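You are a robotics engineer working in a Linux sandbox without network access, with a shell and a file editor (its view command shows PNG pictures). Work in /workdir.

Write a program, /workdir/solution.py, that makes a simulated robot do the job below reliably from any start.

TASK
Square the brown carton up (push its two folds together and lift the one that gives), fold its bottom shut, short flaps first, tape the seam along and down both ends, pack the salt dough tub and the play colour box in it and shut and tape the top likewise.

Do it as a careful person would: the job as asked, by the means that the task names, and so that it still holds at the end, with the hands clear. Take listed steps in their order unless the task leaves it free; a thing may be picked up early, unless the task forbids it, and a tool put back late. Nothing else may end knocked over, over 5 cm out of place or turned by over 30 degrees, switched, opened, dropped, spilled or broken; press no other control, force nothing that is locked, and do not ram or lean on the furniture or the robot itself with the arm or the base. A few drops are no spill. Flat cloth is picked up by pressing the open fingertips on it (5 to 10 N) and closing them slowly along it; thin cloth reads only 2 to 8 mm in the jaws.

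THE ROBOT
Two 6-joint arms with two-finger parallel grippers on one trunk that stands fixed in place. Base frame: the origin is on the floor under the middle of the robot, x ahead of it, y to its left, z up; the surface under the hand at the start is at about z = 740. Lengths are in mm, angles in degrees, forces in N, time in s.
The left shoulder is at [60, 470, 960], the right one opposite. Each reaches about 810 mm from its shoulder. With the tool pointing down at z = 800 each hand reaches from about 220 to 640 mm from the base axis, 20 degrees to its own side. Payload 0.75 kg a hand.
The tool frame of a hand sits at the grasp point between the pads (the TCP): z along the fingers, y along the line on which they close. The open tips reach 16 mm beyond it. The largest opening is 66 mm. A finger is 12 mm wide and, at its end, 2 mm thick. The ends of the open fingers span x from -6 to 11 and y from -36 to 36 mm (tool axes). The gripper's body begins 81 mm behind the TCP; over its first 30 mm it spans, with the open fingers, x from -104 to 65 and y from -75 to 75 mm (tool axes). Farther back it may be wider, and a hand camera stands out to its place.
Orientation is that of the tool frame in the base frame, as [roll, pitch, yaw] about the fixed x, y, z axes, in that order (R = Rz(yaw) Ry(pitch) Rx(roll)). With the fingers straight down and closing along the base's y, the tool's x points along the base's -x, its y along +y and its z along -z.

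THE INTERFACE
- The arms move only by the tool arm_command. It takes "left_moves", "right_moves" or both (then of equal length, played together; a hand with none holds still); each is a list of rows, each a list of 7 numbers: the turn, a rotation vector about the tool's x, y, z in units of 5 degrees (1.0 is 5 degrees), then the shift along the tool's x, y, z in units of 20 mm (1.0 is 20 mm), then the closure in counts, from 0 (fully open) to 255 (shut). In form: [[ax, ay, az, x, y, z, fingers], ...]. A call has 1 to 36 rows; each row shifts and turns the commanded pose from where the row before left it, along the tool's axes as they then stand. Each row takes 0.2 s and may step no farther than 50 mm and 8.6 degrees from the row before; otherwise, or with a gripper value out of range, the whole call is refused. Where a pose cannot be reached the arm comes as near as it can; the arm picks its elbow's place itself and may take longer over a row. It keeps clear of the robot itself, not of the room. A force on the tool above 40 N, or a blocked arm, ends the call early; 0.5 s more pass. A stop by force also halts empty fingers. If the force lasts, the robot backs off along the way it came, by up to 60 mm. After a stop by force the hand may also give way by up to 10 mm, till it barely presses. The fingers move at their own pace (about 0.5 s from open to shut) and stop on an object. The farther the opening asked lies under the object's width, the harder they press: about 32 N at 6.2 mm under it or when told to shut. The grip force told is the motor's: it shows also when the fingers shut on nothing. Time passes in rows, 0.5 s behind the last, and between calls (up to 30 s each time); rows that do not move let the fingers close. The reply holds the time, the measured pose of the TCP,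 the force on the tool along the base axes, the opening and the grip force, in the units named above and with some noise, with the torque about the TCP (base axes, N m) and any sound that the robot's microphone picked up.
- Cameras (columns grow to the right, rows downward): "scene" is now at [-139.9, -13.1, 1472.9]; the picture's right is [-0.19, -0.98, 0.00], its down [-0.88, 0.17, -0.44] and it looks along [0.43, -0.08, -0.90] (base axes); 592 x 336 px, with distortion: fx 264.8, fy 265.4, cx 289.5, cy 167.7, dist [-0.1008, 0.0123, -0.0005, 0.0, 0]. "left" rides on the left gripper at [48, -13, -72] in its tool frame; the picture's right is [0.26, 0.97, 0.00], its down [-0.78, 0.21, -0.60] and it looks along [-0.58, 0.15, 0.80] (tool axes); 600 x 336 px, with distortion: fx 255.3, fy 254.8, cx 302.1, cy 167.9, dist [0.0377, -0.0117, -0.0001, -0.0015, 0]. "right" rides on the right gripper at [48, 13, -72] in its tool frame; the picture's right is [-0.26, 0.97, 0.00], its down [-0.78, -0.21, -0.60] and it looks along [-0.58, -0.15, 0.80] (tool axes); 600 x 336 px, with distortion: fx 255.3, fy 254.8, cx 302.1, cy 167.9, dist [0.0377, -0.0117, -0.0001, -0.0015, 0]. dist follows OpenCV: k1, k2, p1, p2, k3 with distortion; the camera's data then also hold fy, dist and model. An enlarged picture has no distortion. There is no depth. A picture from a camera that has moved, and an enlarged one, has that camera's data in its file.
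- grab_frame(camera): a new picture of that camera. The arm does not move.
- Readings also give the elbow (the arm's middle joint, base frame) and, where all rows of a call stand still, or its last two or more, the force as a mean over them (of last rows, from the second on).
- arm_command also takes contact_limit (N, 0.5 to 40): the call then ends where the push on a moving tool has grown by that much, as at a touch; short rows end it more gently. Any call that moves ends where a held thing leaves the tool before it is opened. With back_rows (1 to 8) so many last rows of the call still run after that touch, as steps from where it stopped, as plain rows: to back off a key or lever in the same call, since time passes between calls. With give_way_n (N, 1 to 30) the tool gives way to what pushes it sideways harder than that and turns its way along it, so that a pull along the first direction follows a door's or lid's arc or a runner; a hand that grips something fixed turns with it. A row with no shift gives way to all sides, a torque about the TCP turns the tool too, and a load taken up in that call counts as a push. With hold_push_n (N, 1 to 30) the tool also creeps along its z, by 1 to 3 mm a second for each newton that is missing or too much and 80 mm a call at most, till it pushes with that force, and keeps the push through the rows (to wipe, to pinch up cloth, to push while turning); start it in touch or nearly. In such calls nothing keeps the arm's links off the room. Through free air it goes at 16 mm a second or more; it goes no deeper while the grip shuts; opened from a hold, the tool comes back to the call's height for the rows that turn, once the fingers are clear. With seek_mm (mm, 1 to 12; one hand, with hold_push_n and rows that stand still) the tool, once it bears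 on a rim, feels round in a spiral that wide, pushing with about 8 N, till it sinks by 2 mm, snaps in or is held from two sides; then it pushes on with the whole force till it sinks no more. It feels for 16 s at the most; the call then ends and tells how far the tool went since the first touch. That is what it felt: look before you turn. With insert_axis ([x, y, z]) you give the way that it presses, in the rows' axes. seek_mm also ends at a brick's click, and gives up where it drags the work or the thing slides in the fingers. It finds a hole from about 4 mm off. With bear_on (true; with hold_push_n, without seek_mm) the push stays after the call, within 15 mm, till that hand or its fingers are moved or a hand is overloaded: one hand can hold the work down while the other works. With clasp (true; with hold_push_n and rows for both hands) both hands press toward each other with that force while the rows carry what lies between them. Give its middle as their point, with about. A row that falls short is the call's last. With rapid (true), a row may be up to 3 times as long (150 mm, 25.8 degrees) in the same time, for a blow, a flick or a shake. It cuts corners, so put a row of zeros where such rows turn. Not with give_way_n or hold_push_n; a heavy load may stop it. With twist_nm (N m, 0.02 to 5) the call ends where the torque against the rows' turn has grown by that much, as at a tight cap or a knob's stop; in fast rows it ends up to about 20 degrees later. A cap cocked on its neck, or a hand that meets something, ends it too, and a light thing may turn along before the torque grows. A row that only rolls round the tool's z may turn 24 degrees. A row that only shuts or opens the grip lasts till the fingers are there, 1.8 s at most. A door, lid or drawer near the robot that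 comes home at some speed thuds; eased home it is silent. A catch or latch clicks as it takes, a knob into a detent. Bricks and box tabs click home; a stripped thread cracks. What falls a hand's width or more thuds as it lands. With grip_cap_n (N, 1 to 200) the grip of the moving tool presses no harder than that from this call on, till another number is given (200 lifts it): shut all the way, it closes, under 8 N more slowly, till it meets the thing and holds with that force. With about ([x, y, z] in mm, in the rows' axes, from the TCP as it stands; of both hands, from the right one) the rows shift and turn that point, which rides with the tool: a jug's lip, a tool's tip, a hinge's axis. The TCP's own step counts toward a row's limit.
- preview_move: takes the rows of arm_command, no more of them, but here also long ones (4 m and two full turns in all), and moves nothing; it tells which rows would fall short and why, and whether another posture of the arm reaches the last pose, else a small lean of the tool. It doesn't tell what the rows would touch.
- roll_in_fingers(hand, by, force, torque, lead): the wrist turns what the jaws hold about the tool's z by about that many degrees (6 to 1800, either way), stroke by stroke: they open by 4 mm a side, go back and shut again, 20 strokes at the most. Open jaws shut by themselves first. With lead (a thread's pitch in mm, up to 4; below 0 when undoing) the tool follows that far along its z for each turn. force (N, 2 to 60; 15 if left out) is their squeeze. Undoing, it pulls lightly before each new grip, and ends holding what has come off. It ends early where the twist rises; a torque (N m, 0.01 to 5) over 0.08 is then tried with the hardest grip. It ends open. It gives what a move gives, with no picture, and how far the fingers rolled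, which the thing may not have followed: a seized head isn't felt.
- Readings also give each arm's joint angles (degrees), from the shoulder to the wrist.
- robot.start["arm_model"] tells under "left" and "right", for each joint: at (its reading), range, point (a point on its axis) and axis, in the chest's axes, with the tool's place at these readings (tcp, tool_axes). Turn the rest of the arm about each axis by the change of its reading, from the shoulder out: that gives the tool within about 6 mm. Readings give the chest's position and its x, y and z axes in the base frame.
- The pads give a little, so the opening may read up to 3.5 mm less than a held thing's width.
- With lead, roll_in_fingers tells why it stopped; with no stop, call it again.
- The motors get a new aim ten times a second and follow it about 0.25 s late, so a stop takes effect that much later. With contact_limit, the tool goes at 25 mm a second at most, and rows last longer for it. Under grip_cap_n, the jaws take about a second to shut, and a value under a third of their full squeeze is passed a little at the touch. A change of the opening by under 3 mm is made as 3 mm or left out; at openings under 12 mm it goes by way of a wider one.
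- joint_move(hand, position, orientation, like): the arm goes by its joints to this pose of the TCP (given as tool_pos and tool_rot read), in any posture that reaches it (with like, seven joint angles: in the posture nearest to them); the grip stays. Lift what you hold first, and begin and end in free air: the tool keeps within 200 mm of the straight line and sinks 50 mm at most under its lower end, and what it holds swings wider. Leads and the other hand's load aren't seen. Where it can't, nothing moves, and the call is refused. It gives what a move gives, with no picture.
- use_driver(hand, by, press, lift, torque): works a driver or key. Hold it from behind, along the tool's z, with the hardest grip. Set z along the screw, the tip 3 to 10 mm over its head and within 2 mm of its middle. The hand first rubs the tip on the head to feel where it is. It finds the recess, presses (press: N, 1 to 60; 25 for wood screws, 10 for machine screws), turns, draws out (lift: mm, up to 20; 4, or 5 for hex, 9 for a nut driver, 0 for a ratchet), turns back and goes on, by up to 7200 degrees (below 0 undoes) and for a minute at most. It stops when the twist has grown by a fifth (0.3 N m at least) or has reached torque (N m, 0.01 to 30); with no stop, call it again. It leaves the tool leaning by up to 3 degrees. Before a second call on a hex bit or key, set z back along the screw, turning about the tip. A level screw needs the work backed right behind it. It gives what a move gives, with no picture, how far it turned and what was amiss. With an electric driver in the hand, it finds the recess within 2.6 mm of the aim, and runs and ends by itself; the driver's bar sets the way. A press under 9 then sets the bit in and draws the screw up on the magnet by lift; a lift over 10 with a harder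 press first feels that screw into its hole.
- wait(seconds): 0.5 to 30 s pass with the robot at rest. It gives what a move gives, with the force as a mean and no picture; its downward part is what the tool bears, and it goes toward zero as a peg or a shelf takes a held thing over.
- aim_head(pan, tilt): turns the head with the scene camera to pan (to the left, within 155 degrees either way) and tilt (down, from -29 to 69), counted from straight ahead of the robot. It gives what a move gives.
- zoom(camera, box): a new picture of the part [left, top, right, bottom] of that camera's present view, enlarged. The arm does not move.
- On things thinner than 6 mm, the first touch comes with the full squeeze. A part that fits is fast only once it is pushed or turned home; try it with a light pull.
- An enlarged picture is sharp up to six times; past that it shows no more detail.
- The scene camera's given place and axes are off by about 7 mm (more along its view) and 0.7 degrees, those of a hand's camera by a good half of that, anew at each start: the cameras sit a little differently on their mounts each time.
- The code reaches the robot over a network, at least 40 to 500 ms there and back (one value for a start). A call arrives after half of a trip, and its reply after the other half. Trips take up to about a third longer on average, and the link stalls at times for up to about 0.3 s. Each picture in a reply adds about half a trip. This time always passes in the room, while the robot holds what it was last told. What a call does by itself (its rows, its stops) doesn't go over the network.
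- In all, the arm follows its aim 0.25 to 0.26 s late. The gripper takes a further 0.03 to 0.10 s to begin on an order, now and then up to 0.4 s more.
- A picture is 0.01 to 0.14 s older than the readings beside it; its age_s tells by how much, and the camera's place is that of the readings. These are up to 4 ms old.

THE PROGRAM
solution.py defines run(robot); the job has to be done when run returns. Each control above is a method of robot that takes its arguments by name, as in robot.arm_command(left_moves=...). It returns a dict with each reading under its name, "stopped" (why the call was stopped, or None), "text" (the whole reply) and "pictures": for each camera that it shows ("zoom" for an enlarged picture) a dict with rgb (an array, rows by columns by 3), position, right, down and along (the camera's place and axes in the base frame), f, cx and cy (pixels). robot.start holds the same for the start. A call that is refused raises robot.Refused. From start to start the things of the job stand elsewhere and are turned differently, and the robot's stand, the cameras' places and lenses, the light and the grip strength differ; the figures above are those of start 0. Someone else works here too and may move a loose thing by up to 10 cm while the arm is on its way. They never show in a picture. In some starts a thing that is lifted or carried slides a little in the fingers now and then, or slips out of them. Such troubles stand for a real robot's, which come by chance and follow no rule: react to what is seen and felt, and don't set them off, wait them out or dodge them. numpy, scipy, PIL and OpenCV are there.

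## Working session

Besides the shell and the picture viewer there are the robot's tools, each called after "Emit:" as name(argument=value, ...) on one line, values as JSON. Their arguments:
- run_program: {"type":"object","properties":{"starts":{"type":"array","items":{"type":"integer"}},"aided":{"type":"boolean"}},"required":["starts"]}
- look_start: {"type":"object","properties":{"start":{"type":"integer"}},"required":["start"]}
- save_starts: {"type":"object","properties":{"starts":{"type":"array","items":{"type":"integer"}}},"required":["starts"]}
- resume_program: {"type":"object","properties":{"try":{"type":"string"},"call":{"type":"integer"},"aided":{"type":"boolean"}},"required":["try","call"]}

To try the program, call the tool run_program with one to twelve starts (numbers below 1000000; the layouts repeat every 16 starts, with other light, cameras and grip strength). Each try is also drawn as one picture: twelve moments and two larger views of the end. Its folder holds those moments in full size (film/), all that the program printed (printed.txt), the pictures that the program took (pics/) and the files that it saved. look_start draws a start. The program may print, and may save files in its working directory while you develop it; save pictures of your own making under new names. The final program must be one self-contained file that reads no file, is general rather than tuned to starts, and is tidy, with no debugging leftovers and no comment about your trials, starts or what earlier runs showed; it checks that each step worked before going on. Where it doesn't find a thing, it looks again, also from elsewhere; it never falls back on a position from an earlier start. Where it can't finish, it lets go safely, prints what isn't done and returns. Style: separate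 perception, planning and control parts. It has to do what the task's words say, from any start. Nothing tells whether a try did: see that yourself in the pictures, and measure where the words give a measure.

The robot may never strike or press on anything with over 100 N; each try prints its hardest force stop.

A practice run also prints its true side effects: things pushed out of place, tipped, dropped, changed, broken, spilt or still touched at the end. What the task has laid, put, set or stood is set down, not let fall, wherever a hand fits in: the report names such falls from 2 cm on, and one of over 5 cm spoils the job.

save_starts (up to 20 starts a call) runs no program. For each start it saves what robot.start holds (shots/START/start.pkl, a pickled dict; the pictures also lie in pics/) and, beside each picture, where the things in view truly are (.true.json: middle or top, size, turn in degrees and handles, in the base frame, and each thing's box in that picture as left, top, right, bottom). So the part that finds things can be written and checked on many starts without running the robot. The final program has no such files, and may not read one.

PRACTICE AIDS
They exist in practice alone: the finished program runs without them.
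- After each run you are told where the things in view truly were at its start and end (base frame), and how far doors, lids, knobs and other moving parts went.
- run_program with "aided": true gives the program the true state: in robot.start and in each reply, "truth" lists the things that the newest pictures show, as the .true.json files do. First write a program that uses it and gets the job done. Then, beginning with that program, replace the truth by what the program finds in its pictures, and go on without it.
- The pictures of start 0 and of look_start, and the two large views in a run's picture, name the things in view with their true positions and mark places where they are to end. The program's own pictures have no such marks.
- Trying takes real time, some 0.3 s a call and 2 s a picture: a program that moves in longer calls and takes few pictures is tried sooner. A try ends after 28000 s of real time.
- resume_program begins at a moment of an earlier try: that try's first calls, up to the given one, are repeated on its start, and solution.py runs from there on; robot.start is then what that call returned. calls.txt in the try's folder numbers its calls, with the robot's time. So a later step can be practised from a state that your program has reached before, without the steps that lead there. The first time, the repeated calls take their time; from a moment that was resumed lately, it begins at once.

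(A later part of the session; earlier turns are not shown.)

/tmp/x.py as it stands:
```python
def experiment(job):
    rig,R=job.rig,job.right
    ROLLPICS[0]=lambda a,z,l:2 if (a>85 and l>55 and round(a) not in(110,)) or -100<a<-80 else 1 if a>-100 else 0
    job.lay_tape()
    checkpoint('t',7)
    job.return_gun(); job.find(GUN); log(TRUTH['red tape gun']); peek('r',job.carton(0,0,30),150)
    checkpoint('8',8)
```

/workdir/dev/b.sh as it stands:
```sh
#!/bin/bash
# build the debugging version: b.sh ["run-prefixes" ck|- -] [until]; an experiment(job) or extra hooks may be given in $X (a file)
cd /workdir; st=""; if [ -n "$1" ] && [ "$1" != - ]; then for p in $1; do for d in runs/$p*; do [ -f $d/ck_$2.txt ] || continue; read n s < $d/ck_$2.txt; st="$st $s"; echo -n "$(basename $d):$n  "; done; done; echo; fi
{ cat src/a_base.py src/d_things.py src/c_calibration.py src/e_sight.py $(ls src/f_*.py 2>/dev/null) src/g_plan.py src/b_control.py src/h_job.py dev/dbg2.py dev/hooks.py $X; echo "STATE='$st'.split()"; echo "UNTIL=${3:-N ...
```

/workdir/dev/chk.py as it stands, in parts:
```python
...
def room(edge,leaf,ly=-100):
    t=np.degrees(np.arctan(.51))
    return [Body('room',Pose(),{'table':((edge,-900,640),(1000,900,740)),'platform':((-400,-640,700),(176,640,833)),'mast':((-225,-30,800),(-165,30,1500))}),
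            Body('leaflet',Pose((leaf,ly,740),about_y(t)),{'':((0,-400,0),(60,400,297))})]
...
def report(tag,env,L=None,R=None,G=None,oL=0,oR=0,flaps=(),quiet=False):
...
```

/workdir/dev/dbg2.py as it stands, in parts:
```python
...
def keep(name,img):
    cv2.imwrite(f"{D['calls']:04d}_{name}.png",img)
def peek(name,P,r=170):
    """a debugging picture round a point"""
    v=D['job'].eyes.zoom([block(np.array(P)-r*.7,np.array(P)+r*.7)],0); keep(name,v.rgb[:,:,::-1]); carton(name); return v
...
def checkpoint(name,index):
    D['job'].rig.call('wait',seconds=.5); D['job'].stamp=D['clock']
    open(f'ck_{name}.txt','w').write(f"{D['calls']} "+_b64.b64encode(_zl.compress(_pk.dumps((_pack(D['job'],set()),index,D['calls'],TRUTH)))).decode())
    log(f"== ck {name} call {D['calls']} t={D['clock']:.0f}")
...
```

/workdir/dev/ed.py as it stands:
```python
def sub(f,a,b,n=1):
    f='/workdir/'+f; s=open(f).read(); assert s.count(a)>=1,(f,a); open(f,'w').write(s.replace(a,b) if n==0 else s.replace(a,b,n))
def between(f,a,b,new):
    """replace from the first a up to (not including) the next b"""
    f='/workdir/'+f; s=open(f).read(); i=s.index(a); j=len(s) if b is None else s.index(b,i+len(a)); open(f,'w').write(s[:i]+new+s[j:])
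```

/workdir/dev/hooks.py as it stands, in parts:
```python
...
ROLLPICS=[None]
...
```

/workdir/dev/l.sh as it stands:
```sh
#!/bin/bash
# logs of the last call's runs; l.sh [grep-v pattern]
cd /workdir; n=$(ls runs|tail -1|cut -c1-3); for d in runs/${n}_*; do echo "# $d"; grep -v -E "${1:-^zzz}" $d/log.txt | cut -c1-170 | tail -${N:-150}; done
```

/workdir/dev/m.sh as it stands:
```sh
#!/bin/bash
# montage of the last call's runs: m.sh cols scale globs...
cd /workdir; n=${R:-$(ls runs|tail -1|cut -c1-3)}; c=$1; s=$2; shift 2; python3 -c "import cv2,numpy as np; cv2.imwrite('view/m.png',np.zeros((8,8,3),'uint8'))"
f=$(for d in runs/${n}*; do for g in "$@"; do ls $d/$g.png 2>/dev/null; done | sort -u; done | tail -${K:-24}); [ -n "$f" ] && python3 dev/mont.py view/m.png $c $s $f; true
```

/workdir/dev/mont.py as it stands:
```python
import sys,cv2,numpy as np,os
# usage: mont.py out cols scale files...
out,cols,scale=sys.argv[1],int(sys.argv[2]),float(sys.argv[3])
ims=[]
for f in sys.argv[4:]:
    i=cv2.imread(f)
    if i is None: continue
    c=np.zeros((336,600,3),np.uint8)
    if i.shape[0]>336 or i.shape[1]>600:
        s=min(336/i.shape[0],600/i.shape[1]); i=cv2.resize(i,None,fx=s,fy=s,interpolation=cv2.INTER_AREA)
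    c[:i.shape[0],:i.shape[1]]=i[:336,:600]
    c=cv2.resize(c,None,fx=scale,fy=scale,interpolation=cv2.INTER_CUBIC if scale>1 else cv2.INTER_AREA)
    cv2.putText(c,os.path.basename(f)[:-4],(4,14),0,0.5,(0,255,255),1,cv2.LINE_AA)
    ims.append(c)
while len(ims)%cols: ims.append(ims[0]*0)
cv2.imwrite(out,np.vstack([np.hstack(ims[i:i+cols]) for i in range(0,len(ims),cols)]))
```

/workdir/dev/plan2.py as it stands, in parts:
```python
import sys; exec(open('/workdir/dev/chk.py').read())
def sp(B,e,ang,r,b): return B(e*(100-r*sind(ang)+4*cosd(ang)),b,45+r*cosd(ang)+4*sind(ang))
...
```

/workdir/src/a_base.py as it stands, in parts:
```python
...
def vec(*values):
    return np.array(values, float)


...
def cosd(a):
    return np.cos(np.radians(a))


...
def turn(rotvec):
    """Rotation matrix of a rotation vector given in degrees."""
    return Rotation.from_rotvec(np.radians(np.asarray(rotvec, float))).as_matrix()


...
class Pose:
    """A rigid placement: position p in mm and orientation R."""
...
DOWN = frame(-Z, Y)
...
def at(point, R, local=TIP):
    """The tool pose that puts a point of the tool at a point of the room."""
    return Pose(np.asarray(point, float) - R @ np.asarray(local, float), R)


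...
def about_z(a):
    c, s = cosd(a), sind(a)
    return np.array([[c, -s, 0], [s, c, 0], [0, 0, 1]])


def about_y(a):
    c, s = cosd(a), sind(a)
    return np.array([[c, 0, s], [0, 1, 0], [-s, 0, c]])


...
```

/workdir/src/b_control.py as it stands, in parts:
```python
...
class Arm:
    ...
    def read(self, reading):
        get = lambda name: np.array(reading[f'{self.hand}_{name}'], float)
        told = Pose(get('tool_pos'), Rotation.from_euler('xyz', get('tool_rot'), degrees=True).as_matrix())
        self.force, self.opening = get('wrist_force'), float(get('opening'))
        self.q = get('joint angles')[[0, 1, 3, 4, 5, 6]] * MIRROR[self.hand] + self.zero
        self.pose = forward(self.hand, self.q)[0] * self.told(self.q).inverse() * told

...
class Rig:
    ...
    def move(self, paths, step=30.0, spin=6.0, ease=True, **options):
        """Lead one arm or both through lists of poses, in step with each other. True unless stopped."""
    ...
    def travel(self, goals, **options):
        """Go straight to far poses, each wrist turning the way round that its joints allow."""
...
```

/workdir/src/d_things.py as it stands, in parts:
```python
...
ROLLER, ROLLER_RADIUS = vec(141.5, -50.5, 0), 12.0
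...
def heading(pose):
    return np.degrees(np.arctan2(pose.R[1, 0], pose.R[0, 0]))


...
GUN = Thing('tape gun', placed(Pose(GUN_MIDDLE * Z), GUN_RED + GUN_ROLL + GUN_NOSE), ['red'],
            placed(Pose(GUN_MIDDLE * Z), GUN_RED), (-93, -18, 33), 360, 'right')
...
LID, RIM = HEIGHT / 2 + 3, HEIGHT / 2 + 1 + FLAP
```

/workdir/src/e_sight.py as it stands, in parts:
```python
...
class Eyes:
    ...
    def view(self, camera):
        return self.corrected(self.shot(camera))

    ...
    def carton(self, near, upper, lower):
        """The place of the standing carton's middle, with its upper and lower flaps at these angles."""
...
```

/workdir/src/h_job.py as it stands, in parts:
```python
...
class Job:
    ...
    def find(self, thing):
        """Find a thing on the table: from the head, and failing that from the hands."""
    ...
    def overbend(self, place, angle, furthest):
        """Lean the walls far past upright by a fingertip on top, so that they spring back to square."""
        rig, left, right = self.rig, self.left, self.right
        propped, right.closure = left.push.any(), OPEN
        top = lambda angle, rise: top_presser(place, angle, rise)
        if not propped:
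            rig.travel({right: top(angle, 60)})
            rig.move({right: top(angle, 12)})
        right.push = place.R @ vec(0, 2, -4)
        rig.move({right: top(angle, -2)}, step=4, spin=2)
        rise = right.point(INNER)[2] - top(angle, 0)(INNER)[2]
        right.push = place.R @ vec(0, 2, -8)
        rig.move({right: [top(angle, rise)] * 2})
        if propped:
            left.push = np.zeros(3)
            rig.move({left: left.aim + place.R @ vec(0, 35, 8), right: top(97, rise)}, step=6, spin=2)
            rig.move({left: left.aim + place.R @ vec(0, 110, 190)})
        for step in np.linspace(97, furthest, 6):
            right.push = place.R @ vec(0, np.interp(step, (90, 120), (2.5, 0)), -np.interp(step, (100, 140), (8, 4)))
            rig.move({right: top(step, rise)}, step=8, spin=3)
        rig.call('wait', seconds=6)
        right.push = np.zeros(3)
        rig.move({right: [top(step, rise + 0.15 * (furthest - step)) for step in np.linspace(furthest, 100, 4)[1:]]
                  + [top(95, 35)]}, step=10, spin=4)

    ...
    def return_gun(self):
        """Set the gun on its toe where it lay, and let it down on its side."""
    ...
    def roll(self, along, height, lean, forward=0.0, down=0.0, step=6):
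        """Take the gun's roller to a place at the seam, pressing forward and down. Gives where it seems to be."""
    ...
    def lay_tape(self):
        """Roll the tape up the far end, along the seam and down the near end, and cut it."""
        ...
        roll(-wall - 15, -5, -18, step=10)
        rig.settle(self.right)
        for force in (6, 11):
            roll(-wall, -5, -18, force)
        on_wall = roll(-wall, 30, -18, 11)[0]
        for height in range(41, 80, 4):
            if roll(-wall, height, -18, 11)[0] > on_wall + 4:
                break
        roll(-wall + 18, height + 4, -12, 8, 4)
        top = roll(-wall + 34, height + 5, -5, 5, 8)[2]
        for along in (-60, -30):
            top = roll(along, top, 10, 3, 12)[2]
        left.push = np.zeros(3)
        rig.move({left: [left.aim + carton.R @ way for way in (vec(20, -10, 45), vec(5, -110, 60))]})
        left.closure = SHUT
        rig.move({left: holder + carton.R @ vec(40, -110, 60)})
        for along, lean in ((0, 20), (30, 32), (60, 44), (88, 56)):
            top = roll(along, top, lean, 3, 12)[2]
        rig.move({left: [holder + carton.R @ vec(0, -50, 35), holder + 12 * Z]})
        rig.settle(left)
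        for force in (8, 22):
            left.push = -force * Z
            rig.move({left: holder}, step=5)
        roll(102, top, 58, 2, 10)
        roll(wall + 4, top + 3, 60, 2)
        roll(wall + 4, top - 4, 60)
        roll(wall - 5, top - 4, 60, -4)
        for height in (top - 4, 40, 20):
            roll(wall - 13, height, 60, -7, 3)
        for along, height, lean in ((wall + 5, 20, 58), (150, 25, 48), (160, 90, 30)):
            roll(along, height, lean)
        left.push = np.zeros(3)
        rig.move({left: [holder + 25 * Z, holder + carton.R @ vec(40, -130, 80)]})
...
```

Emit:
resume_program(try="094_start0", call=262, aided=true)

```text
start 0: the program ran to its end; ended at 584 s after 84 calls; force stops 0; side effects: none; picture: runs/096_start0/film.png
truly, at the start (base frame, mm): brown carton middle [472.0, -96.0, 742.0], turned -92.0 degrees; salt dough tub middle [300.0, 72.0, 771.0], turned 142.0 degrees; brown carton inside top [430.0, -95.0, 813.0], turned -92.0 degrees; play colour box middle [466.0, 128.0, 765.0], turned -179.0 degrees; brown carton back bottom flap middle [384.0, -233.0, 751.0], turned to 0.0 degrees (shut 90.0, open 0.0); brown carton front bottom flap middle [388.0, -93.0, 742.0], turned to 0.0 degrees (shut 90.0, open 0.0); brown carton left bottom flap middle [393.0, -63.0, 748.0], turned to 0.0 degrees (shut 90.0, open 0.0); brown carton back wall middle [468.0, -236.0, 751.0], turned to 178.0 degrees (shut 90.0, open 0.0); brown carton left wall middle [473.0, -66.0, 748.0], turned to 2.0 degrees (shut 90.0, open 0.0); noodle die middle [328.0, 350.0, 747.0], turned 90.0 degrees; pin cap middle [423.0, 350.0, 749.0], turned 90.0 degrees; brown carton back top flap middle [551.0, -238.0, 751.0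], turned to 0.0 degrees (shut 90.0, open 0.0); brown carton left top flap middle [552.0, -68.0, 748.0], turned to 0.0 degrees (shut 90.0, open 0.0); brown carton front top flap middle [555.0, -98.0, 742.0], turned to 0.0 degrees (shut 90.0, open 0.0); press piston middle [528.0, 345.0, 777.0], turned 90.0 degrees; red tape gun middle [436.0, -430.0, 769.0], turned 5.0 degrees
truly, at the end (base frame, mm): brown carton middle [188.0, 121.0, 854.0], turned -84.0 degrees; brown carton inside top [258.0, 128.0, 899.0], turned -84.0 degrees; play colour box middle [467.0, 242.0, 765.0], turned 136.0 degrees; brown carton left bottom flap middle [251.0, 193.0, 901.0], turned to 89.6 degrees (shut 90.0, open 0.0); brown carton left wall middle [249.0, 228.0, 856.0], turned to 89.0 degrees (shut 90.0, open 0.0); brown carton back bottom flap middle [294.0, 130.0, 906.0], turned to 89.5 degrees (shut 90.0, open 0.0); brown carton back wall middle [332.0, 133.0, 859.0], turned to 91.0 degrees (shut 90.0, open 0.0); noodle die middle [328.0, 350.0, 747.0], turned 90.0 degrees; brown carton front bottom flap middle [222.0, 124.0, 903.0], turned to 89.6 degrees (shut 90.0, open 0.0); pin cap middle [423.0, 350.0, 749.0], turned 90.0 degrees; red tape gun middle [438.0, -435.0, 769.0], turned -4.0 degrees; star die middle [338.0, 440.0, 747.0], turned 90.0 degrees; lever knob middle [433.0, 440.0, 757.0], turned 90.0 degrees; press piston middle [528.0, 345.0, 777.0], turned 90.0 degrees; brown carton right bottom flap middle [266.0, 61.0, 901.0], turned to 90.1 degrees (shut 90.0, open 0.0); press barrel middle [538.0, 435.0, 775.0], turned 90.0 degrees
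truly, parts that move: brown carton back bottom flap turns from 90 (shut) to 0 (open) degrees: 0 at the start, 0 to 90.3 on the way, 89.5 at the end; brown carton front bottom flap turns from 90 (shut) to 0 (open) degrees: 0 at the start, 0 to 90.3 on the way, 89.6 at the end; brown carton left bottom flap turns from 90 (shut) to 0 (open) degrees: 0 at the start, 0 to 90 on the way, 89.6 at the end; brown carton back wall turns from 90 (shut) to 0 (open) degrees: 178 at the start, 90.9 to 178 on the way, 91 at the end; brown carton left wall turns from 90 (shut) to 0 (open) degrees: 2 at the start, 2 to 89.1 on the way, 89 at the end; brown carton back top flap turns from 90 (shut) to 0 (open) degrees: 0 at the start, 0 to 0 on the way, 0 at the end; brown carton left top flap turns from 90 (shut) to 0 (open) degrees: 0 at the start, 0 to 0 on the way, 0 at the end; brown carton front top flap turns from 90 (shut) to 0 (open) degrees: 0 at the start, 0 to 1.5 on the way, 0.2 at the end
```

```bash
cd /workdir; dev/l.sh "   T |heard"; dev/m.sh 4 0.6 "*_r" "*_held"
```

```text
# runs/096_start0
263 aim[-190 70 0 0 0] est[-191 1 73] F[4 7 -8]
264 aim[-130 -5 -18 0 0] est[-129 0 -4] F[-0 -1 0]
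268 aim[-116 -5 -18 6 0] est[-117 -0 -5] F[-11 -8 -2]
269 aim[-116 -5 -18 11 0] est[-110 -0 -5] F[-11 -5 -5]
270 aim[-116 30 -18 11 0] est[-109 2 27] F[-5 -1 -10] rip
271 aim[-116 41 -18 11 0] est[-109 1 38] F[-7 -0 -10] rip
272 aim[-116 45 -18 11 0] est[-108 1 43] F[-5 -1 -11]
273 aim[-116 49 -18 11 0] est[-108 -1 49] F[-5 0 -10]
274 aim[-116 53 -18 11 0] est[-103 -3 57] F[-4 1 -8] rip
275 aim[-98 57 -12 8 4] est[-102 2 56] F[-12 -8 1] | true[-111 -4 55] lean -8 side -0 box[-5 -7 -0] 136
278 aim[-82 58 -5 5 8] est[-96 5 55] F[-11 -7 3] | true[-111 -5 54] lean 1 side 1 box[-5 -7 -0] 136
281 aim[-60 55 10 3 12] est[-94 9 50] F[-11 -7 2] | true[-112 -1 54] lean 19 side 1 box[-5 -7 -0] 136
283 aim[-30 50 10 3 12] est[-66 7 46] F[-8 -5 8] | true[-107 37 60] lean 28 side -7 box[-5 -7 -0] 136
287 aim[0 46 20 3 12] est[7 13 30] F[-6 9 -8] snap | true[-114 86 30] lean 20 side -8 box[112 -56 -0] 136
289 aim[30 30 32 3 12] est[36 13 16] F[-7 7 -6] | true[-131 81 16] lean 33 side -1 box[138 -75 -0] 124
291 aim[60 16 44 3 12] est[64 10 1] F[-8 7 -4] | true[-155 70 -0] lean 43 side 9 box[170 -96 -0] 113
293 aim[88 1 56 3 12] est[92 10 -12] F[-10 7 -3] | true[-182 53 -7] lean 48 side 22 box[205 -116 -6] 103
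302 aim[102 -12 58 2 10] est[104 8 -22] F[-10 7 -2] | true[-195 42 -18] lean 46 side 26 box[221 -127 -6] 98
305 aim[120 -9 60 2 0] est[125 5 -11] F[-11 8 -3] | true[-183 47 -6] lean 46 side 28 box[226 -129 -6] 97
308 aim[120 -16 60 0 0] est[124 5 -17] F[-1 3 1] | true[-191 43 -12] lean 45 side 30 box[229 -132 -6] 96
311 aim[110 -16 60 -4 0] est[98 2 -21] F[14 -9 -6] | true[-205 24 -17] lean 47 side 27 box[229 -132 -6] 96
313 aim[102 -16 60 -7 3] est[82 1 -25] F[12 -9 -6] | true[-216 13 -21] lean 48 side 27 box[229 -132 -6] 96
316 aim[102 40 60 -7 3] est[83 2 35] F[1 0 -10] | true[-217 16 39] lean 48 side 26 box[229 -132 -6] 96
319 aim[102 20 60 -7 3] est[83 3 14] F[1 -2 -1] | true[-217 16 17] lean 48 side 26 box[229 -132 -6] 96
322 aim[120 20 58 0 0] est[121 3 19] F[-11 9 -5] | true[-191 43 22] lean 44 side 27 box[229 -132 -6] 96
325 aim[150 25 48 0 0] est[154 3 23] F[2 -0 -9] | true[-166 63 26] lean 38 side 23 box[229 -132 -6] 96
327 aim[160 90 30 0 0] est[162 3 88] F[2 -0 -9] | true[-159 70 92] lean 26 side 13 box[229 -132 -6] 96
== ck t call 332 t=547
   held tip[-54. -18.  -0.] beta 47 play -0 twist -0
   G true tip[-45. -24.  -0.] beta 46 play -0 twist -3 op 21.7 q [  8.  -3.  94.   1.  89. -41.]
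   344 see gun S [ 431.2 -436.3   -5.4]  err [-6.8 -1.3 -1.4]
{'name': 'red tape gun', 'centre': [438.0, -435.0, 769.0], 'size': [307.0, 125.0, 58.0], 'yaw': -4.0, 'tilt': 0, 'foot_top_z': [740.0, 798.0], 'handles': [[344.0, -446.0,
== ck 8 call 346 t=584
DONE 583.8
```

View /workdir/view/m.png

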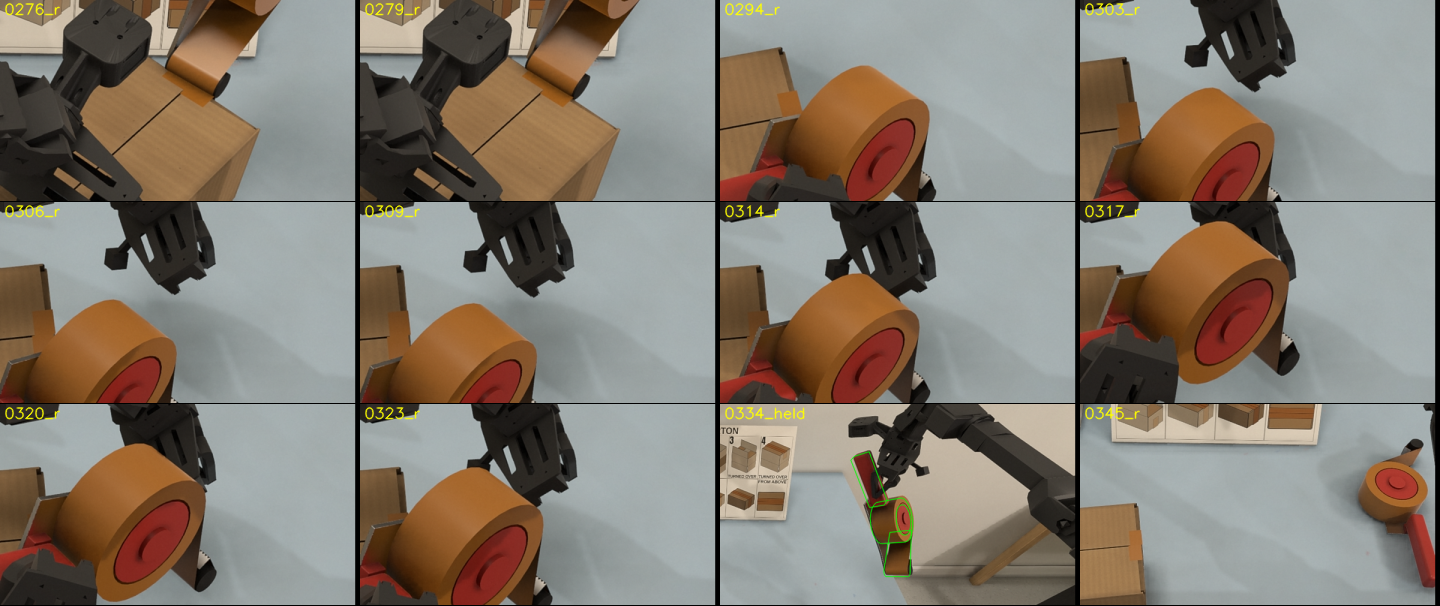

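```bash
cd /workdir; cat > /tmp/e.py <<'E'
exec(open('/workdir/dev/ed.py').read())
between('src/h_job.py',"        roll(-wall + 18, height + 4","        left.push = np.zeros(3)\n        rig.move({left: [left.aim + carton.R @ way",'''        roll(-wall + 8, height + 10, -14, 7)
        for height in range(height + 14, 90, 5):
            if roll(-88, height, -8, 3)[0] > -98:
                break
        top = level = LID + ROLLER_RADIUS - 2
        settled = lambda place: np.clip(place[2], level - 8, level + 8)
        roll(-86, top, -3, 3, 4)
        for along in (-84, -60, -30):
            top = settled(roll(along, top, 8, 3, 11))
''')
sub('src/h_job.py',"top = roll(along, top, lean, 3, 12)[2]","top = settled(roll(along, top, lean, 3, 11))")
E
python3 /tmp/e.py; X=/tmp/x.py dev/b.sh 094 g
```

```text
094_start0:262  
```

Emit:
resume_program(try="094_start0", call=262, aided=true)

```text
start 0: the program ran to its end; ended at 586 s after 88 calls; force stops 0; side effects: none; picture: runs/097_start0/film.png
truly, at the start (base frame, mm): brown carton middle [472.0, -96.0, 742.0], turned -92.0 degrees; salt dough tub middle [300.0, 72.0, 771.0], turned 142.0 degrees; brown carton inside top [430.0, -95.0, 813.0], turned -92.0 degrees; play colour box middle [466.0, 128.0, 765.0], turned -179.0 degrees; brown carton back bottom flap middle [384.0, -233.0, 751.0], turned to 0.0 degrees (shut 90.0, open 0.0); brown carton front bottom flap middle [388.0, -93.0, 742.0], turned to 0.0 degrees (shut 90.0, open 0.0); brown carton left bottom flap middle [393.0, -63.0, 748.0], turned to 0.0 degrees (shut 90.0, open 0.0); brown carton back wall middle [468.0, -236.0, 751.0], turned to 178.0 degrees (shut 90.0, open 0.0); brown carton left wall middle [473.0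, -66.0, 748.0], turned to 2.0 degrees (shut 90.0, open 0.0); noodle die middle [328.0, 350.0, 747.0], turned 90.0 degrees; pin cap middle [423.0, 350.0, 749.0], turned 90.0 degrees; brown carton back top flap middle [551.0, -238.0, 751.0], turned to 0.0 degrees (shut 90.0, open 0.0); brown carton left top flap middle [552.0, -68.0, 748.0], turned to 0.0 degrees (shut 90.0, open 0.0); brown carton front top flap middle [555.0, -98.0, 742.0], turned to 0.0 degrees (shut 90.0, open 0.0); press piston middle [528.0, 345.0, 777.0], turned 90.0 degrees; red tape gun middle [436.0, -430.0, 769.0], turned 5.0 degrees
truly, at the end (base frame, mm): brown carton middle [298.0, -165.0, 859.0], turned -45.0 degrees; salt dough tub middle [353.0, 254.0, 771.0], turned 163.0 degrees; brown carton inside top [349.0, -114.0, 901.0], turned -45.0 degrees; play colour box middle [467.0, 242.0, 765.0], turned 136.0 degrees; noodle die middle [328.0, 350.0, 747.0], turned 90.0 degrees; brown carton right bottom flap middle [399.0, -161.0, 903.0], turned to 90.5 degrees (shut 90.0, open 0.0); pin cap middle [423.0, 350.0, 749.0], turned 90.0 degrees; brown carton right wall middle [423.0, -187.0, 859.0], turned to 87.6 degrees (shut 90.0, open 0.0); red tape gun middle [440.0, -435.0, 769.0], turned -4.0 degrees; star die middle [338.0, 440.0, 747.0], turned 90.0 degrees; brown carton front bottom flap middle [323.0, -139.0, 907.0], turned to 90.3 degrees (shut 90.0, open 0.0); lever knob middle [433.0, 440.0, 757.0], turned 90.0 degrees; press piston middle [528.0, 345.0, 777.0], turned 90.0 degrees; press barrel middle [538.0, 435.0, 775.0], turned 90.0 degrees; brown carton right top flap middle [423.0, -187.0, 779.0], turned to -0.0 degrees (shut 90.0, open 0.0); brown carton back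 bottom flap middle [378.0, -92.0, 907.0], turned to 90.4 degrees (shut 90.0, open 0.0)
truly, parts that move: brown carton back bottom flap turns from 90 (shut) to 0 (open) degrees: 0 at the start, 0 to 90.4 on the way, 90.4 at the end; brown carton front bottom flap turns from 90 (shut) to 0 (open) degrees: 0 at the start, 0 to 90.4 on the way, 90.3 at the end; brown carton left bottom flap turns from 90 (shut) to 0 (open) degrees: 0 at the start, 0 to 90.1 on the way, 90 at the end; brown carton back wall turns from 90 (shut) to 0 (open) degrees: 178 at the start, 92.3 to 178 on the way, 92.4 at the end; brown carton left wall turns from 90 (shut) to 0 (open) degrees: 2 at the start, 2 to 87.7 on the way, 87.6 at the end; brown carton back top flap turns from 90 (shut) to 0 (open) degrees: 0 at the start, 0 to 0 on the way, 0 at the end; brown carton left top flap turns from 90 (shut) to 0 (open) degrees: 0 at the start, 0 to 0 on the way, 0 at the end; brown carton front top flap turns from 90 (shut) to 0 (open) degrees: 0 at the start, 0 to 4.5 on the way, 1 at the end
```

```bash
cd /workdir; dev/l.sh "   T |heard|'name'" | tail -n +7; dev/m.sh 4 0.6 "*_r"
```

```text
271 aim[-116 41 -18 11 0] est[-109 0 38] F[-7 -1 -10] rip
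272 aim[-116 45 -18 11 0] est[-108 -0 42] F[-5 -0 -11]
273 aim[-116 49 -18 11 0] est[-108 -1 49] F[-5 2 -9]
274 aim[-116 53 -18 11 0] est[-103 -4 57] F[-5 1 -8] rip
275 aim[-108 63 -14 7 0] est[-89 -0 64] F[-7 -8 -2]
276 aim[-88 67 -8 3 0] est[-79 -1 68] F[-6 -9 0] | true[-82 2 69] lean -7 side -2 box[-5 -7 -0] 136
279 aim[-86 61 -3 3 4] est[-76 2 60] F[-5 -9 2] | true[-76 5 63] lean -3 side -1 box[-5 -7 -0] 136
282 aim[-84 61 8 3 11] est[-74 2 59] F[-1 -6 6] rip | true[-74 3 62] lean 8 side -1 box[-5 -7 -0] 136
285 aim[-60 59 8 3 11] est[-55 0 59] F[-3 -7 6] rip | true[-55 3 62] lean 8 side -0 box[-5 -7 -0] 136
287 aim[-30 59 8 3 11] est[-25 2 58] F[-0 -3 5] rip | true[-22 7 62] lean 8 side -0 box[-5 -7 -0] 136
291 aim[0 58 20 3 11] est[1 2 58] F[-5 5 1] rip | true[0 8 62] lean 21 side 1 box[-3 -8 -0] 135
293 aim[30 58 32 3 11] est[30 2 58] F[-6 6 1] rip, | true[29 9 61] lean 33 side 2 box[-3 -8 -0] 135
295 aim[60 58 44 3 11] est[60 3 58] F[-8 7 -0] rip, | true[58 11 61] lean 46 side 3 box[-3 -8 -0] 135
297 aim[88 58 56 3 11] est[89 4 56] F[-11 6 0] rip, | true[87 13 61] lean 58 side 3 box[-3 -8 -0] 135
306 aim[102 56 58 2 10] est[98 4 56] F[-11 7 1] | true[98 10 60] lean 60 side 3 box[-4 -4 -0] 135
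309 aim[120 59 60 2 0] est[125 4 56] F[-13 8 -6] | true[127 12 56] lean 59 side 3 box[-4 -4 -0] 135
312 aim[120 52 60 0 0] est[124 3 48] F[0 0 -1] | true[126 12 48] lean 59 side 3 box[-4 -4 -0] 135
315 aim[110 52 60 -4 0] est[108 0 51] F[16 -9 -2] rip | true[111 4 52] lean 59 side 3 box[-4 -2 -0] 135
317 aim[102 52 60 -7 3] est[105 -1 54] F[19 -7 2] rip | true[111 5 53] lean 57 side 3 box[-4 -2 -0] 135
320 aim[102 40 60 -7 3] est[106 -6 53] F[11 -1 10] | true[110 5 53] lean 59 side 3 box[-4 -2 -0] 135
323 aim[102 20 60 -7 3] est[113 -10 43] F[15 -3 15] | true[109 4 53] lean 64 side 4 box[-4 -2 -0] 135
326 aim[120 20 58 0 0] est[121 5 18] F[-11 8 -4] | true[126 14 18] lean 57 side 2 box[-4 -2 -0] 135
329 aim[150 25 48 0 0] est[151 4 23] F[2 -1 -8] | true[157 17 22] lean 46 side 1 box[-4 -2 -0] 135
331 aim[160 90 30 0 0] est[162 3 88] F[1 -0 -8] | true[168 16 90] lean 28 side 0 box[-4 -2 -0] 135
== ck t call 336 t=549
   held tip[-54. -18.   0.] beta 49 play -0 twist -0
   G true tip[-47. -24.   7.] beta 47 play 1 twist -0 op 21.7 q [  8.  -4.  95.   1.  89. -41.]
   348 see gun S [ 433.3 -436.3   -5. ]  err [-6.7 -1.3 -1. ]
== ck 8 call 350 t=585
DONE 585.4
```

View /workdir/view/m.png

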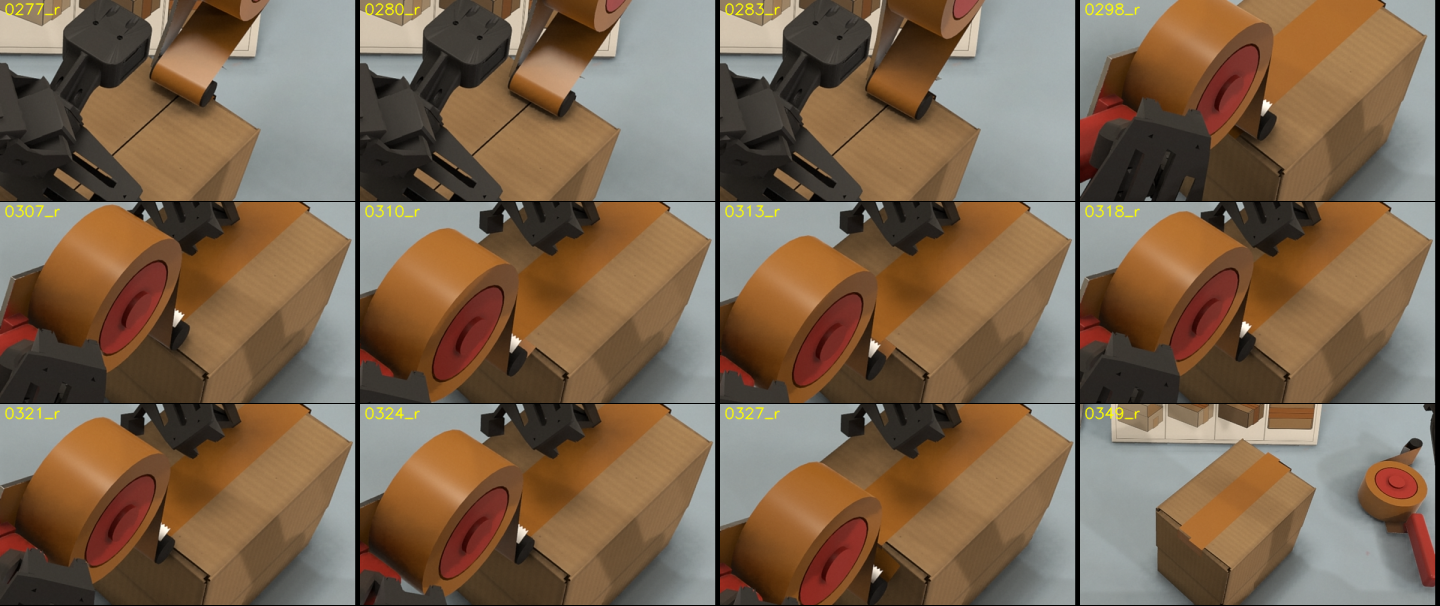

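```bash
cd /workdir
cat > /tmp/e.py <<'E'
exec(open('/workdir/dev/ed.py').read())
between('src/h_job.py',"        roll(wall + 4, top + 3, 60, 2)","        left.push = np.zeros(3)\n        rig.move({left: [holder + 25",'''        roll(wall + 2, top, 60, 2)
        roll(wall + 4, top - 22, 60)
        roll(wall - 4, top - 24, 60, -4)
        for height in (top - 26, 5):
            roll(wall - 10, height, 60, -7, 2)
        for along, height, lean in ((wall + 8, 5, 58), (150, 20, 48), (160, 90, 30)):
            roll(along, height, lean)
''')
sub('src/h_job.py',"if roll(-88, height, -8, 3)[0] > -98:","if roll(-96, height, -8, 2)[0] > -101:")
sub('src/h_job.py',"""        roll(-86, top, -3, 3, 4)
        for along in (-84, -60, -30):""","""        roll(-94, top, -3, 3, 4)
        for along in (-90, -60, -30):""")
E
python3 /tmp/e.py
cat > /tmp/x.py <<'E'
def experiment(job):
    rig,R=job.rig,job.right
    ROLLPICS[0]=lambda a,z,l:2 if (a>100 and z<10) else 1 if a>100 or -100<a<-80 else 0
    job.lay_tape()
    checkpoint('t',7)
    job.return_gun(); job.find(GUN); peek('r',job.carton(0,0,30),110)
    checkpoint('8',8)
    rig.travel({R:at(job.carton(-190,0,20),job.carton.R@about_z(0)@DOWN)+120*Z}); rig.move({R:R.aim-110*Z}); keep('r',job.eyes.view('right').rgb[:,:,::-1])
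E
X=/tmp/x.py dev/b.sh 094 g
```

```text
094_start0:262  
```

Emit:
resume_program(try="094_start0", call=262, aided=true)

```text
start 0: the program ran to its end; ended at 585 s after 74 calls; force stops 0; side effects: none; picture: runs/098_start0/film.png
truly, at the start (base frame, mm): brown carton middle [472.0, -96.0, 742.0], turned -92.0 degrees; salt dough tub middle [300.0, 72.0, 771.0], turned 142.0 degrees; brown carton inside top [430.0, -95.0, 813.0], turned -92.0 degrees; play colour box middle [466.0, 128.0, 765.0], turned -179.0 degrees; brown carton back bottom flap middle [384.0, -233.0, 751.0], turned to 0.0 degrees (shut 90.0, open 0.0); brown carton front bottom flap middle [388.0, -93.0, 742.0], turned to 0.0 degrees (shut 90.0, open 0.0); brown carton left bottom flap middle [393.0, -63.0, 748.0], turned to 0.0 degrees (shut 90.0, open 0.0); brown carton back wall middle [468.0, -236.0, 751.0], turned to 178.0 degrees (shut 90.0, open 0.0); brown carton left wall middle [473.0, -66.0, 748.0], turned to 2.0 degrees (shut 90.0, open 0.0); noodle die middle [328.0, 350.0, 747.0], turned 90.0 degrees; pin cap middle [423.0, 350.0, 749.0], turned 90.0 degrees; brown carton back top flap middle [551.0, -238.0, 751.0], turned to 0.0 degrees (shut 90.0, open 0.0); brown carton left top flap middle [552.0, -68.0, 748.0], turned to 0.0 degrees (shut 90.0, open 0.0); brown carton front top flap middle [555.0, -98.0, 742.0], turned to 0.0 degrees (shut 90.0, open 0.0); press piston middle [528.0, 345.0, 777.0], turned 90.0 degrees; red tape gun middle [436.0, -430.0, 769.0], turned 5.0 degrees
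truly, at the end (base frame, mm): brown carton middle [299.0, -167.0, 859.0], turned -44.0 degrees; salt dough tub middle [353.0, 254.0, 771.0], turned 163.0 degrees; brown carton inside top [349.0, -115.0, 901.0], turned -44.0 degrees; play colour box middle [467.0, 242.0, 765.0], turned 136.0 degrees; brown carton right wall middle [424.0, -188.0, 859.0], turned to 87.6 degrees (shut 90.0, open 0.0); brown carton right bottom flap middle [400.0, -163.0, 903.0], turned to 90.5 degrees (shut 90.0, open 0.0); brown carton right top flap middle [424.0, -189.0, 779.0], turned to -0.0 degrees (shut 90.0, open 0.0); brown carton back bottom flap middle [379.0, -93.0, 907.0], turned to 90.4 degrees (shut 90.0, open 0.0); brown carton front bottom flap middle [324.0, -141.0, 907.0], turned to 90.2 degrees (shut 90.0, open 0.0); brown carton back wall middle [403.0, -68.0, 859.0], turned to 92.4 degrees (shut 90.0, open 0.0); red tape gun middle [439.0, -435.0, 769.0], turned -4.0 degrees; brown carton back top flap middle [403.0, -68.0, 775.0], turned to -0.0 degrees (shut 90.0, open 0.0); brown carton front top flap middle [300.0, -166.0, 775.0], turned to 1.1 degrees (shut 90.0, open 0.0); brown carton left bottom flap middle [303.0, -72.0, 903.0], turned to 90.0 degrees (shut 90.0, open 0.0); noodle die middle [328.0, 350.0, 747.0], turned 90.0 degrees; carton leaflet middle [723.0, -116.0, 873.0], turned -91.0 degrees
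truly, parts that move: brown carton back bottom flap turns from 90 (shut) to 0 (open) degrees: 0 at the start, 0 to 90.4 on the way, 90.4 at the end; brown carton front bottom flap turns from 90 (shut) to 0 (open) degrees: 0 at the start, 0 to 90.4 on the way, 90.2 at the end; brown carton left bottom flap turns from 90 (shut) to 0 (open) degrees: 0 at the start, 0 to 90.1 on the way, 90 at the end; brown carton back wall turns from 90 (shut) to 0 (open) degrees: 178 at the start, 92.3 to 178 on the way, 92.4 at the end; brown carton left wall turns from 90 (shut) to 0 (open) degrees: 2 at the start, 2 to 87.7 on the way, 87.6 at the end; brown carton back top flap turns from 90 (shut) to 0 (open) degrees: 0 at the start, 0 to 0 on the way, -0 at the end; brown carton left top flap turns from 90 (shut) to 0 (open) degrees: 0 at the start, 0 to 0 on the way, 0 at the end; brown carton front top flap turns from 90 (shut) to 0 (open) degrees: 0 at the start, 0 to 3.7 on the way, 1.1 at the end
```

```bash
cd /workdir; dev/l.sh "   T |heard: rip|'name'" | tail -n +9; dev/m.sh 2 1 "*_r"
```

```text
273 aim[-116 49 -18 11 0] est[-108 -1 49] F[-5 0 -10]
274 aim[-116 53 -18 11 0] est[-103 -3 57] F[-4 1 -8] rip
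275 aim[-108 63 -14 7 0] est[-88 -0 64] F[-6 -8 -2]
276 aim[-96 67 -8 2 0] est[-89 0 67] F[-6 -9 1] | true[-93 1 69] lean -7 side -2 box[-5 -7 -0] 136
278 aim[-94 61 -3 3 4] est[-83 1 60] F[-5 -7 2] | true[-85 1 62] lean -3 side -1 box[-5 -7 -0] 136
280 aim[-90 61 8 3 11] est[-80 2 59] F[-2 -6 6] rip | true[-79 2 62] lean 8 side -1 box[-5 -7 -0] 136
282 aim[-60 59 8 3 11] est[-56 0 59] F[-3 -7 7] rip
283 aim[-30 59 8 3 11] est[-26 3 59] F[-3 0 2] rip
286 aim[0 59 20 3 11] est[2 2 59] F[-3 4 1] rip,
287 aim[30 59 32 3 11] est[31 1 58] F[-5 5 -1] rip
288 aim[60 58 44 3 11] est[60 2 57] F[-7 6 0] rip,
289 aim[88 57 56 3 11] est[87 3 55] F[-10 6 0] rip,
296 aim[102 55 58 2 10] est[98 4 55] F[-10 8 -0] | true[97 9 60] lean 61 side 4 box[-4 -4 -0] 135
298 aim[118 55 60 2 0] est[123 3 51] F[-13 9 -6] | true[126 12 51] lean 59 side 3 box[-4 -4 -0] 135
300 aim[120 33 60 0 0] est[122 3 30] F[2 -1 0] | true[125 11 31] lean 59 side 3 box[-4 -4 -0] 135
302 aim[112 31 60 -4 0] est[111 0 27] F[17 -9 -5] | true[115 7 25] lean 58 side 2 box[-4 -4 -0] 135
304 aim[106 29 60 -7 2] est[106 2 22] F[18 -8 -4] rip | true[115 7 13] lean 55 side 2 box[-4 -4 -0] 135
306 aim[106 5 60 -7 2] est[105 2 -4] F[6 -0 0] rip | true[116 7 -12] lean 55 side 2 box[-5 -3 -0] 135
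309 aim[124 5 58 0 0] est[125 4 1] F[-13 8 -4] | true[136 9 -7] lean 53 side 3 box[-5 -3 -0] 135
312 aim[150 20 48 0 0] est[150 3 16] F[3 1 -9] | true[165 10 9] lean 43 side 3 box[-5 -3 -0] 135
   ! 314 roll:1530 heard: snap
314 aim[160 90 30 0 0] est[161 2 87] F[2 -1 -7] snap | true[175 11 85] lean 26 side 2 box[-5 -3 -0] 135
== ck t call 319 t=539
   held tip[-50. -18.   0.] beta 51 play -0 twist -0
   G true tip[-41. -23.   6.] beta 49 play 2 twist -1 op 21.7 q [  8.  -3.  94.   1.  89. -41.]
   331 see gun S [ 432.  -436.    -5.2]  err [-7.  -1.  -1.2]
== ck 8 call 333 t=577
DONE 584.5
```

View /workdir/view/m.png

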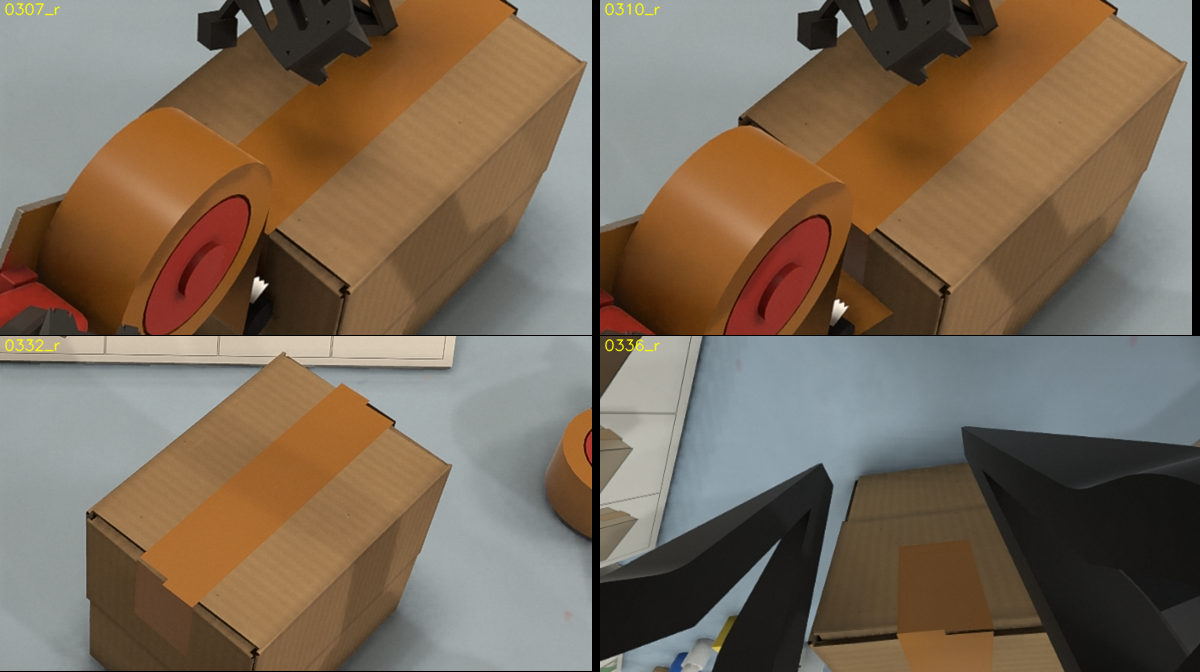

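```bash
cd /workdir
cat > /tmp/e.py <<'E'
exec(open('/workdir/dev/ed.py').read())
open('/workdir/src/g_plan.py','a').write('''

def clasper(hand, middle, tilt, roll, out=0.0):
    """An open hand's tips on its end wall of the carton: tilted from the vertical, and rolled about the long axis."""
    side = 1 if hand == 'left' else -1
    R = about_y(side * tilt) @ turn(-Z * side * roll) @ DOWN
    corner = vec(2.5 + 8.5 * np.clip(4 * R[2, 0] * cosd(tilt), -1, 1), 0, 16)
    return at(middle(side * (LENGTH / 2 + BOARD + out), 0, 0), middle.R @ R, corner)
''')
E
python3 /tmp/e.py
cat > /tmp/g1.py <<'E'
exec(open('/workdir/dev/chk.py').read())
LENGTH=200;BOARD=3.5
s=open('/workdir/src/g_plan.py').read(); exec(s[s.index('def clasper'):])
def up(x,y,yaw,z): return Pose((x,y,z),about_z(yaw))
env=room(230,520)
for sg in (1,-1):
  print('dir',sg)
  for B,t,r in [(up(350,-115,135,844),38,0),(up(350,-80,120,880),55,0),(up(350,-40,105,900),72,0),(up(350,0,90,910),90,0)]+[(up(350,0,90,910),90,r) for r in (45,90,135,180)]+[(up(350,10,90,870),70,180),(up(350,30,90,806),48,180),(up(350,-40,112,806),48,180),(up(350,-115,135,806),48,180)]:
    report(f'{heading(B) if 0 else ""}{t},{r}',env,L=clasper('left',B,t,sg*r),R=clasper('right',B,t,sg*r),oL=66,oR=66)
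print(clasper('left',up(0,0,0,0),45,0).R.round(1)*10,clasper('right',up(0,0,0,0),45,0).R*10)
E
python3 /tmp/g1.py
```

```text
dir 1
38,0           l  431 [-74.  48.  24. 111.] r  499 [  22.   35.   80. -125.] l.d405/room.platform=17
55,0           l  337 [-64. 168.  16.   9.] r  457 [  18.   55.   78. -126.] 
72,0           l  295 [ -45. -141.   49.  -18.] r  393 [  19.   81.   74. -138.] 
90,0           l  331 [ -27. -116.   80.  -21.] r  330 [  27.  115.   79. -159.] 
90,45          l  332 [ -27. -115.   79.   24.] r  329 [ 28. 116.  79. 156.] 
90,90          l  333 [ -27. -115.   79.   69.] r  328 [ 28. 116.  79. 111.] 
90,135         l  332 [ -27. -115.   79.  113.] r  329 [ 28. 116.  80.  66.] 
90,180         l  330 [ -27. -115.   79.  159.] r  331 [ 27. 116.  80.  21.] 
70,180         l  328 [ -28. -105.   60.  151.] r  337 [ 30. 107.  58.  29.] 
48,180         l  338 [-31. -89.  40. 137.] r  370 [38. 91. 36. 49.] 
48,180         l  324 [ -54. -150.   21.  161.] r  431 [25. 60. 59. 52.] 
48,180         l  408 [ -76.   99.   23. -122.] r  509 [19. 42. 83. 48.] r.d405/leaflet.=-7 l.cam/room.platform=-5
dir -1
38,0           l  431 [-74.  48.  24. 111.] r  499 [  22.   35.   80. -125.] l.d405/room.platform=17
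55,0           l  337 [-64. 168.  16.   9.] r  457 [  18.   55.   78. -126.] 
72,0           l  295 [ -45. -141.   49.  -18.] r  393 [  19.   81.   74. -138.] 
90,0           l  331 [ -27. -116.   80.  -21.] r  330 [  27.  115.   79. -159.] 
90,45          l  329 [ -28. -116.   80.  -66.] r  332 [  27.  115.   79. -113.] 
90,90          l  328 [ -28. -116.   79. -111.] r  333 [ 27. 115.  79. -69.] 
90,135         l  329 [ -28. -116.   79. -156.] r  332 [ 27. 115.  79. -24.] 
90,180         l  330 [ -27. -115.   79.  159.] r  331 [ 27. 116.  80.  21.] 
70,180         l  328 [ -28. -105.   60.  151.] r  337 [ 30. 107.  58.  29.] 
48,180         l  338 [-31. -89.  40. 137.] r  370 [38. 91. 36. 49.] 
48,180         l  324 [ -54. -150.   21.  161.] r  431 [25. 60. 59. 52.] 
48,180         l  408 [ -76.   99.   23. -122.] r  509 [19. 42. 83. 48.] r.d405/leaflet.=-7 l.cam/room.platform=-5
[[-7.  0. -7.]
 [ 0. 10.  0.]
 [ 7.  0. -7.]] [[-7.  0.  7.]
 [ 0. 10.  0.]
 [-7.  0. -7.]]
```

```bash
cd /workdir; sed -i "s/    R = about_y(side \* tilt) @ turn(-Z \* side \* roll) @ DOWN/    R = about_y(side * tilt) @ about_z(90 + side * (90 + roll)) @ DOWN/" src/g_plan.py
cat > /tmp/g1.py <<'E'
exec(open('/workdir/dev/chk.py').read())
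LENGTH=200;BOARD=3.5
s=open('/workdir/src/g_plan.py').read(); exec(s[s.index('def clasper'):])
def up(x,y,yaw,z): return Pose((x,y,z),about_z(yaw))
env=room(230,520)
for sg in (-1,):
  for B,t,r in [(up(350,-115,135,831),32,0),(up(350,-115,124,851),32,0),(up(350,-115,112,851),32,0),(up(350,-115,101,851),32,0),(up(350,-100,90,851),35,0),(up(350,-60,90,880),60,0),(up(350,-20,90,900),90,0)]+[(up(350,-20,90,900),90,r) for r in (45,90,135,180)]+[(up(350,0,90,870),65,180),(up(350,30,90,819),40,180)]:
    report(f'{t},{r}',env,L=clasper('left',B,t,sg*r),R=clasper('right',B,t,sg*r),oL=66,oR=66)
print(clasper('left',up(0,0,0,0),45,0).R.round(1)*10,clasper('right',up(0,0,0,0),45,0).R*10)
E
python3 /tmp/g1.py
```

```text
32,0           l  450 [-73.  31.  29. -52.] r  492 [  24.   31.   75. -123.] 
32,0           l  439 [-68.  15.  24. -23.] r  454 [  22.   34.   68. -118.] 
32,0           l  437 [-61.  -9.  23.  14.] r  408 [  22.   38.   58. -113.] 
32,0           l  448 [-56. -26.  29.  43.] r  366 [  22.   43.   50. -108.] 
35,0           l  450 [-49. -41.  35.  71.] r  327 [  25.   54.   40. -106.] 
60,0           l  375 [-39. -97.  43. 131.] r  313 [  22.   89.   53. -139.] 
90,0           l  341 [ -30. -118.   78.  159.] r  323 [  24.  113.   81. -161.] 
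90,45          l  340 [ -31. -119.   78. -155.] r  322 [ 24. 113.  82. 154.] 
90,90          l  340 [ -31. -119.   78. -110.] r  322 [ 24. 113.  82. 109.] 
90,135         l  341 [ -31. -119.   79.  -65.] r  322 [ 24. 113.  82.  64.] 
90,180         l  342 [ -30. -118.   79.  -20.] r  324 [ 24. 113.  82.  19.] 
65,180         l  334 [ -30. -102.   53.  -34.] r  334 [ 30. 102.  53.  34.] 
40,180         l  347 [-33. -72.  35. -63.] r  383 [41. 69. 31. 73.] 
[[  7.  -0.  -7.]
 [ -0. -10.   0.]
 [ -7.   0.  -7.]] [[-7.  0.  7.]
 [ 0. 10.  0.]
 [-7.  0. -7.]]
```

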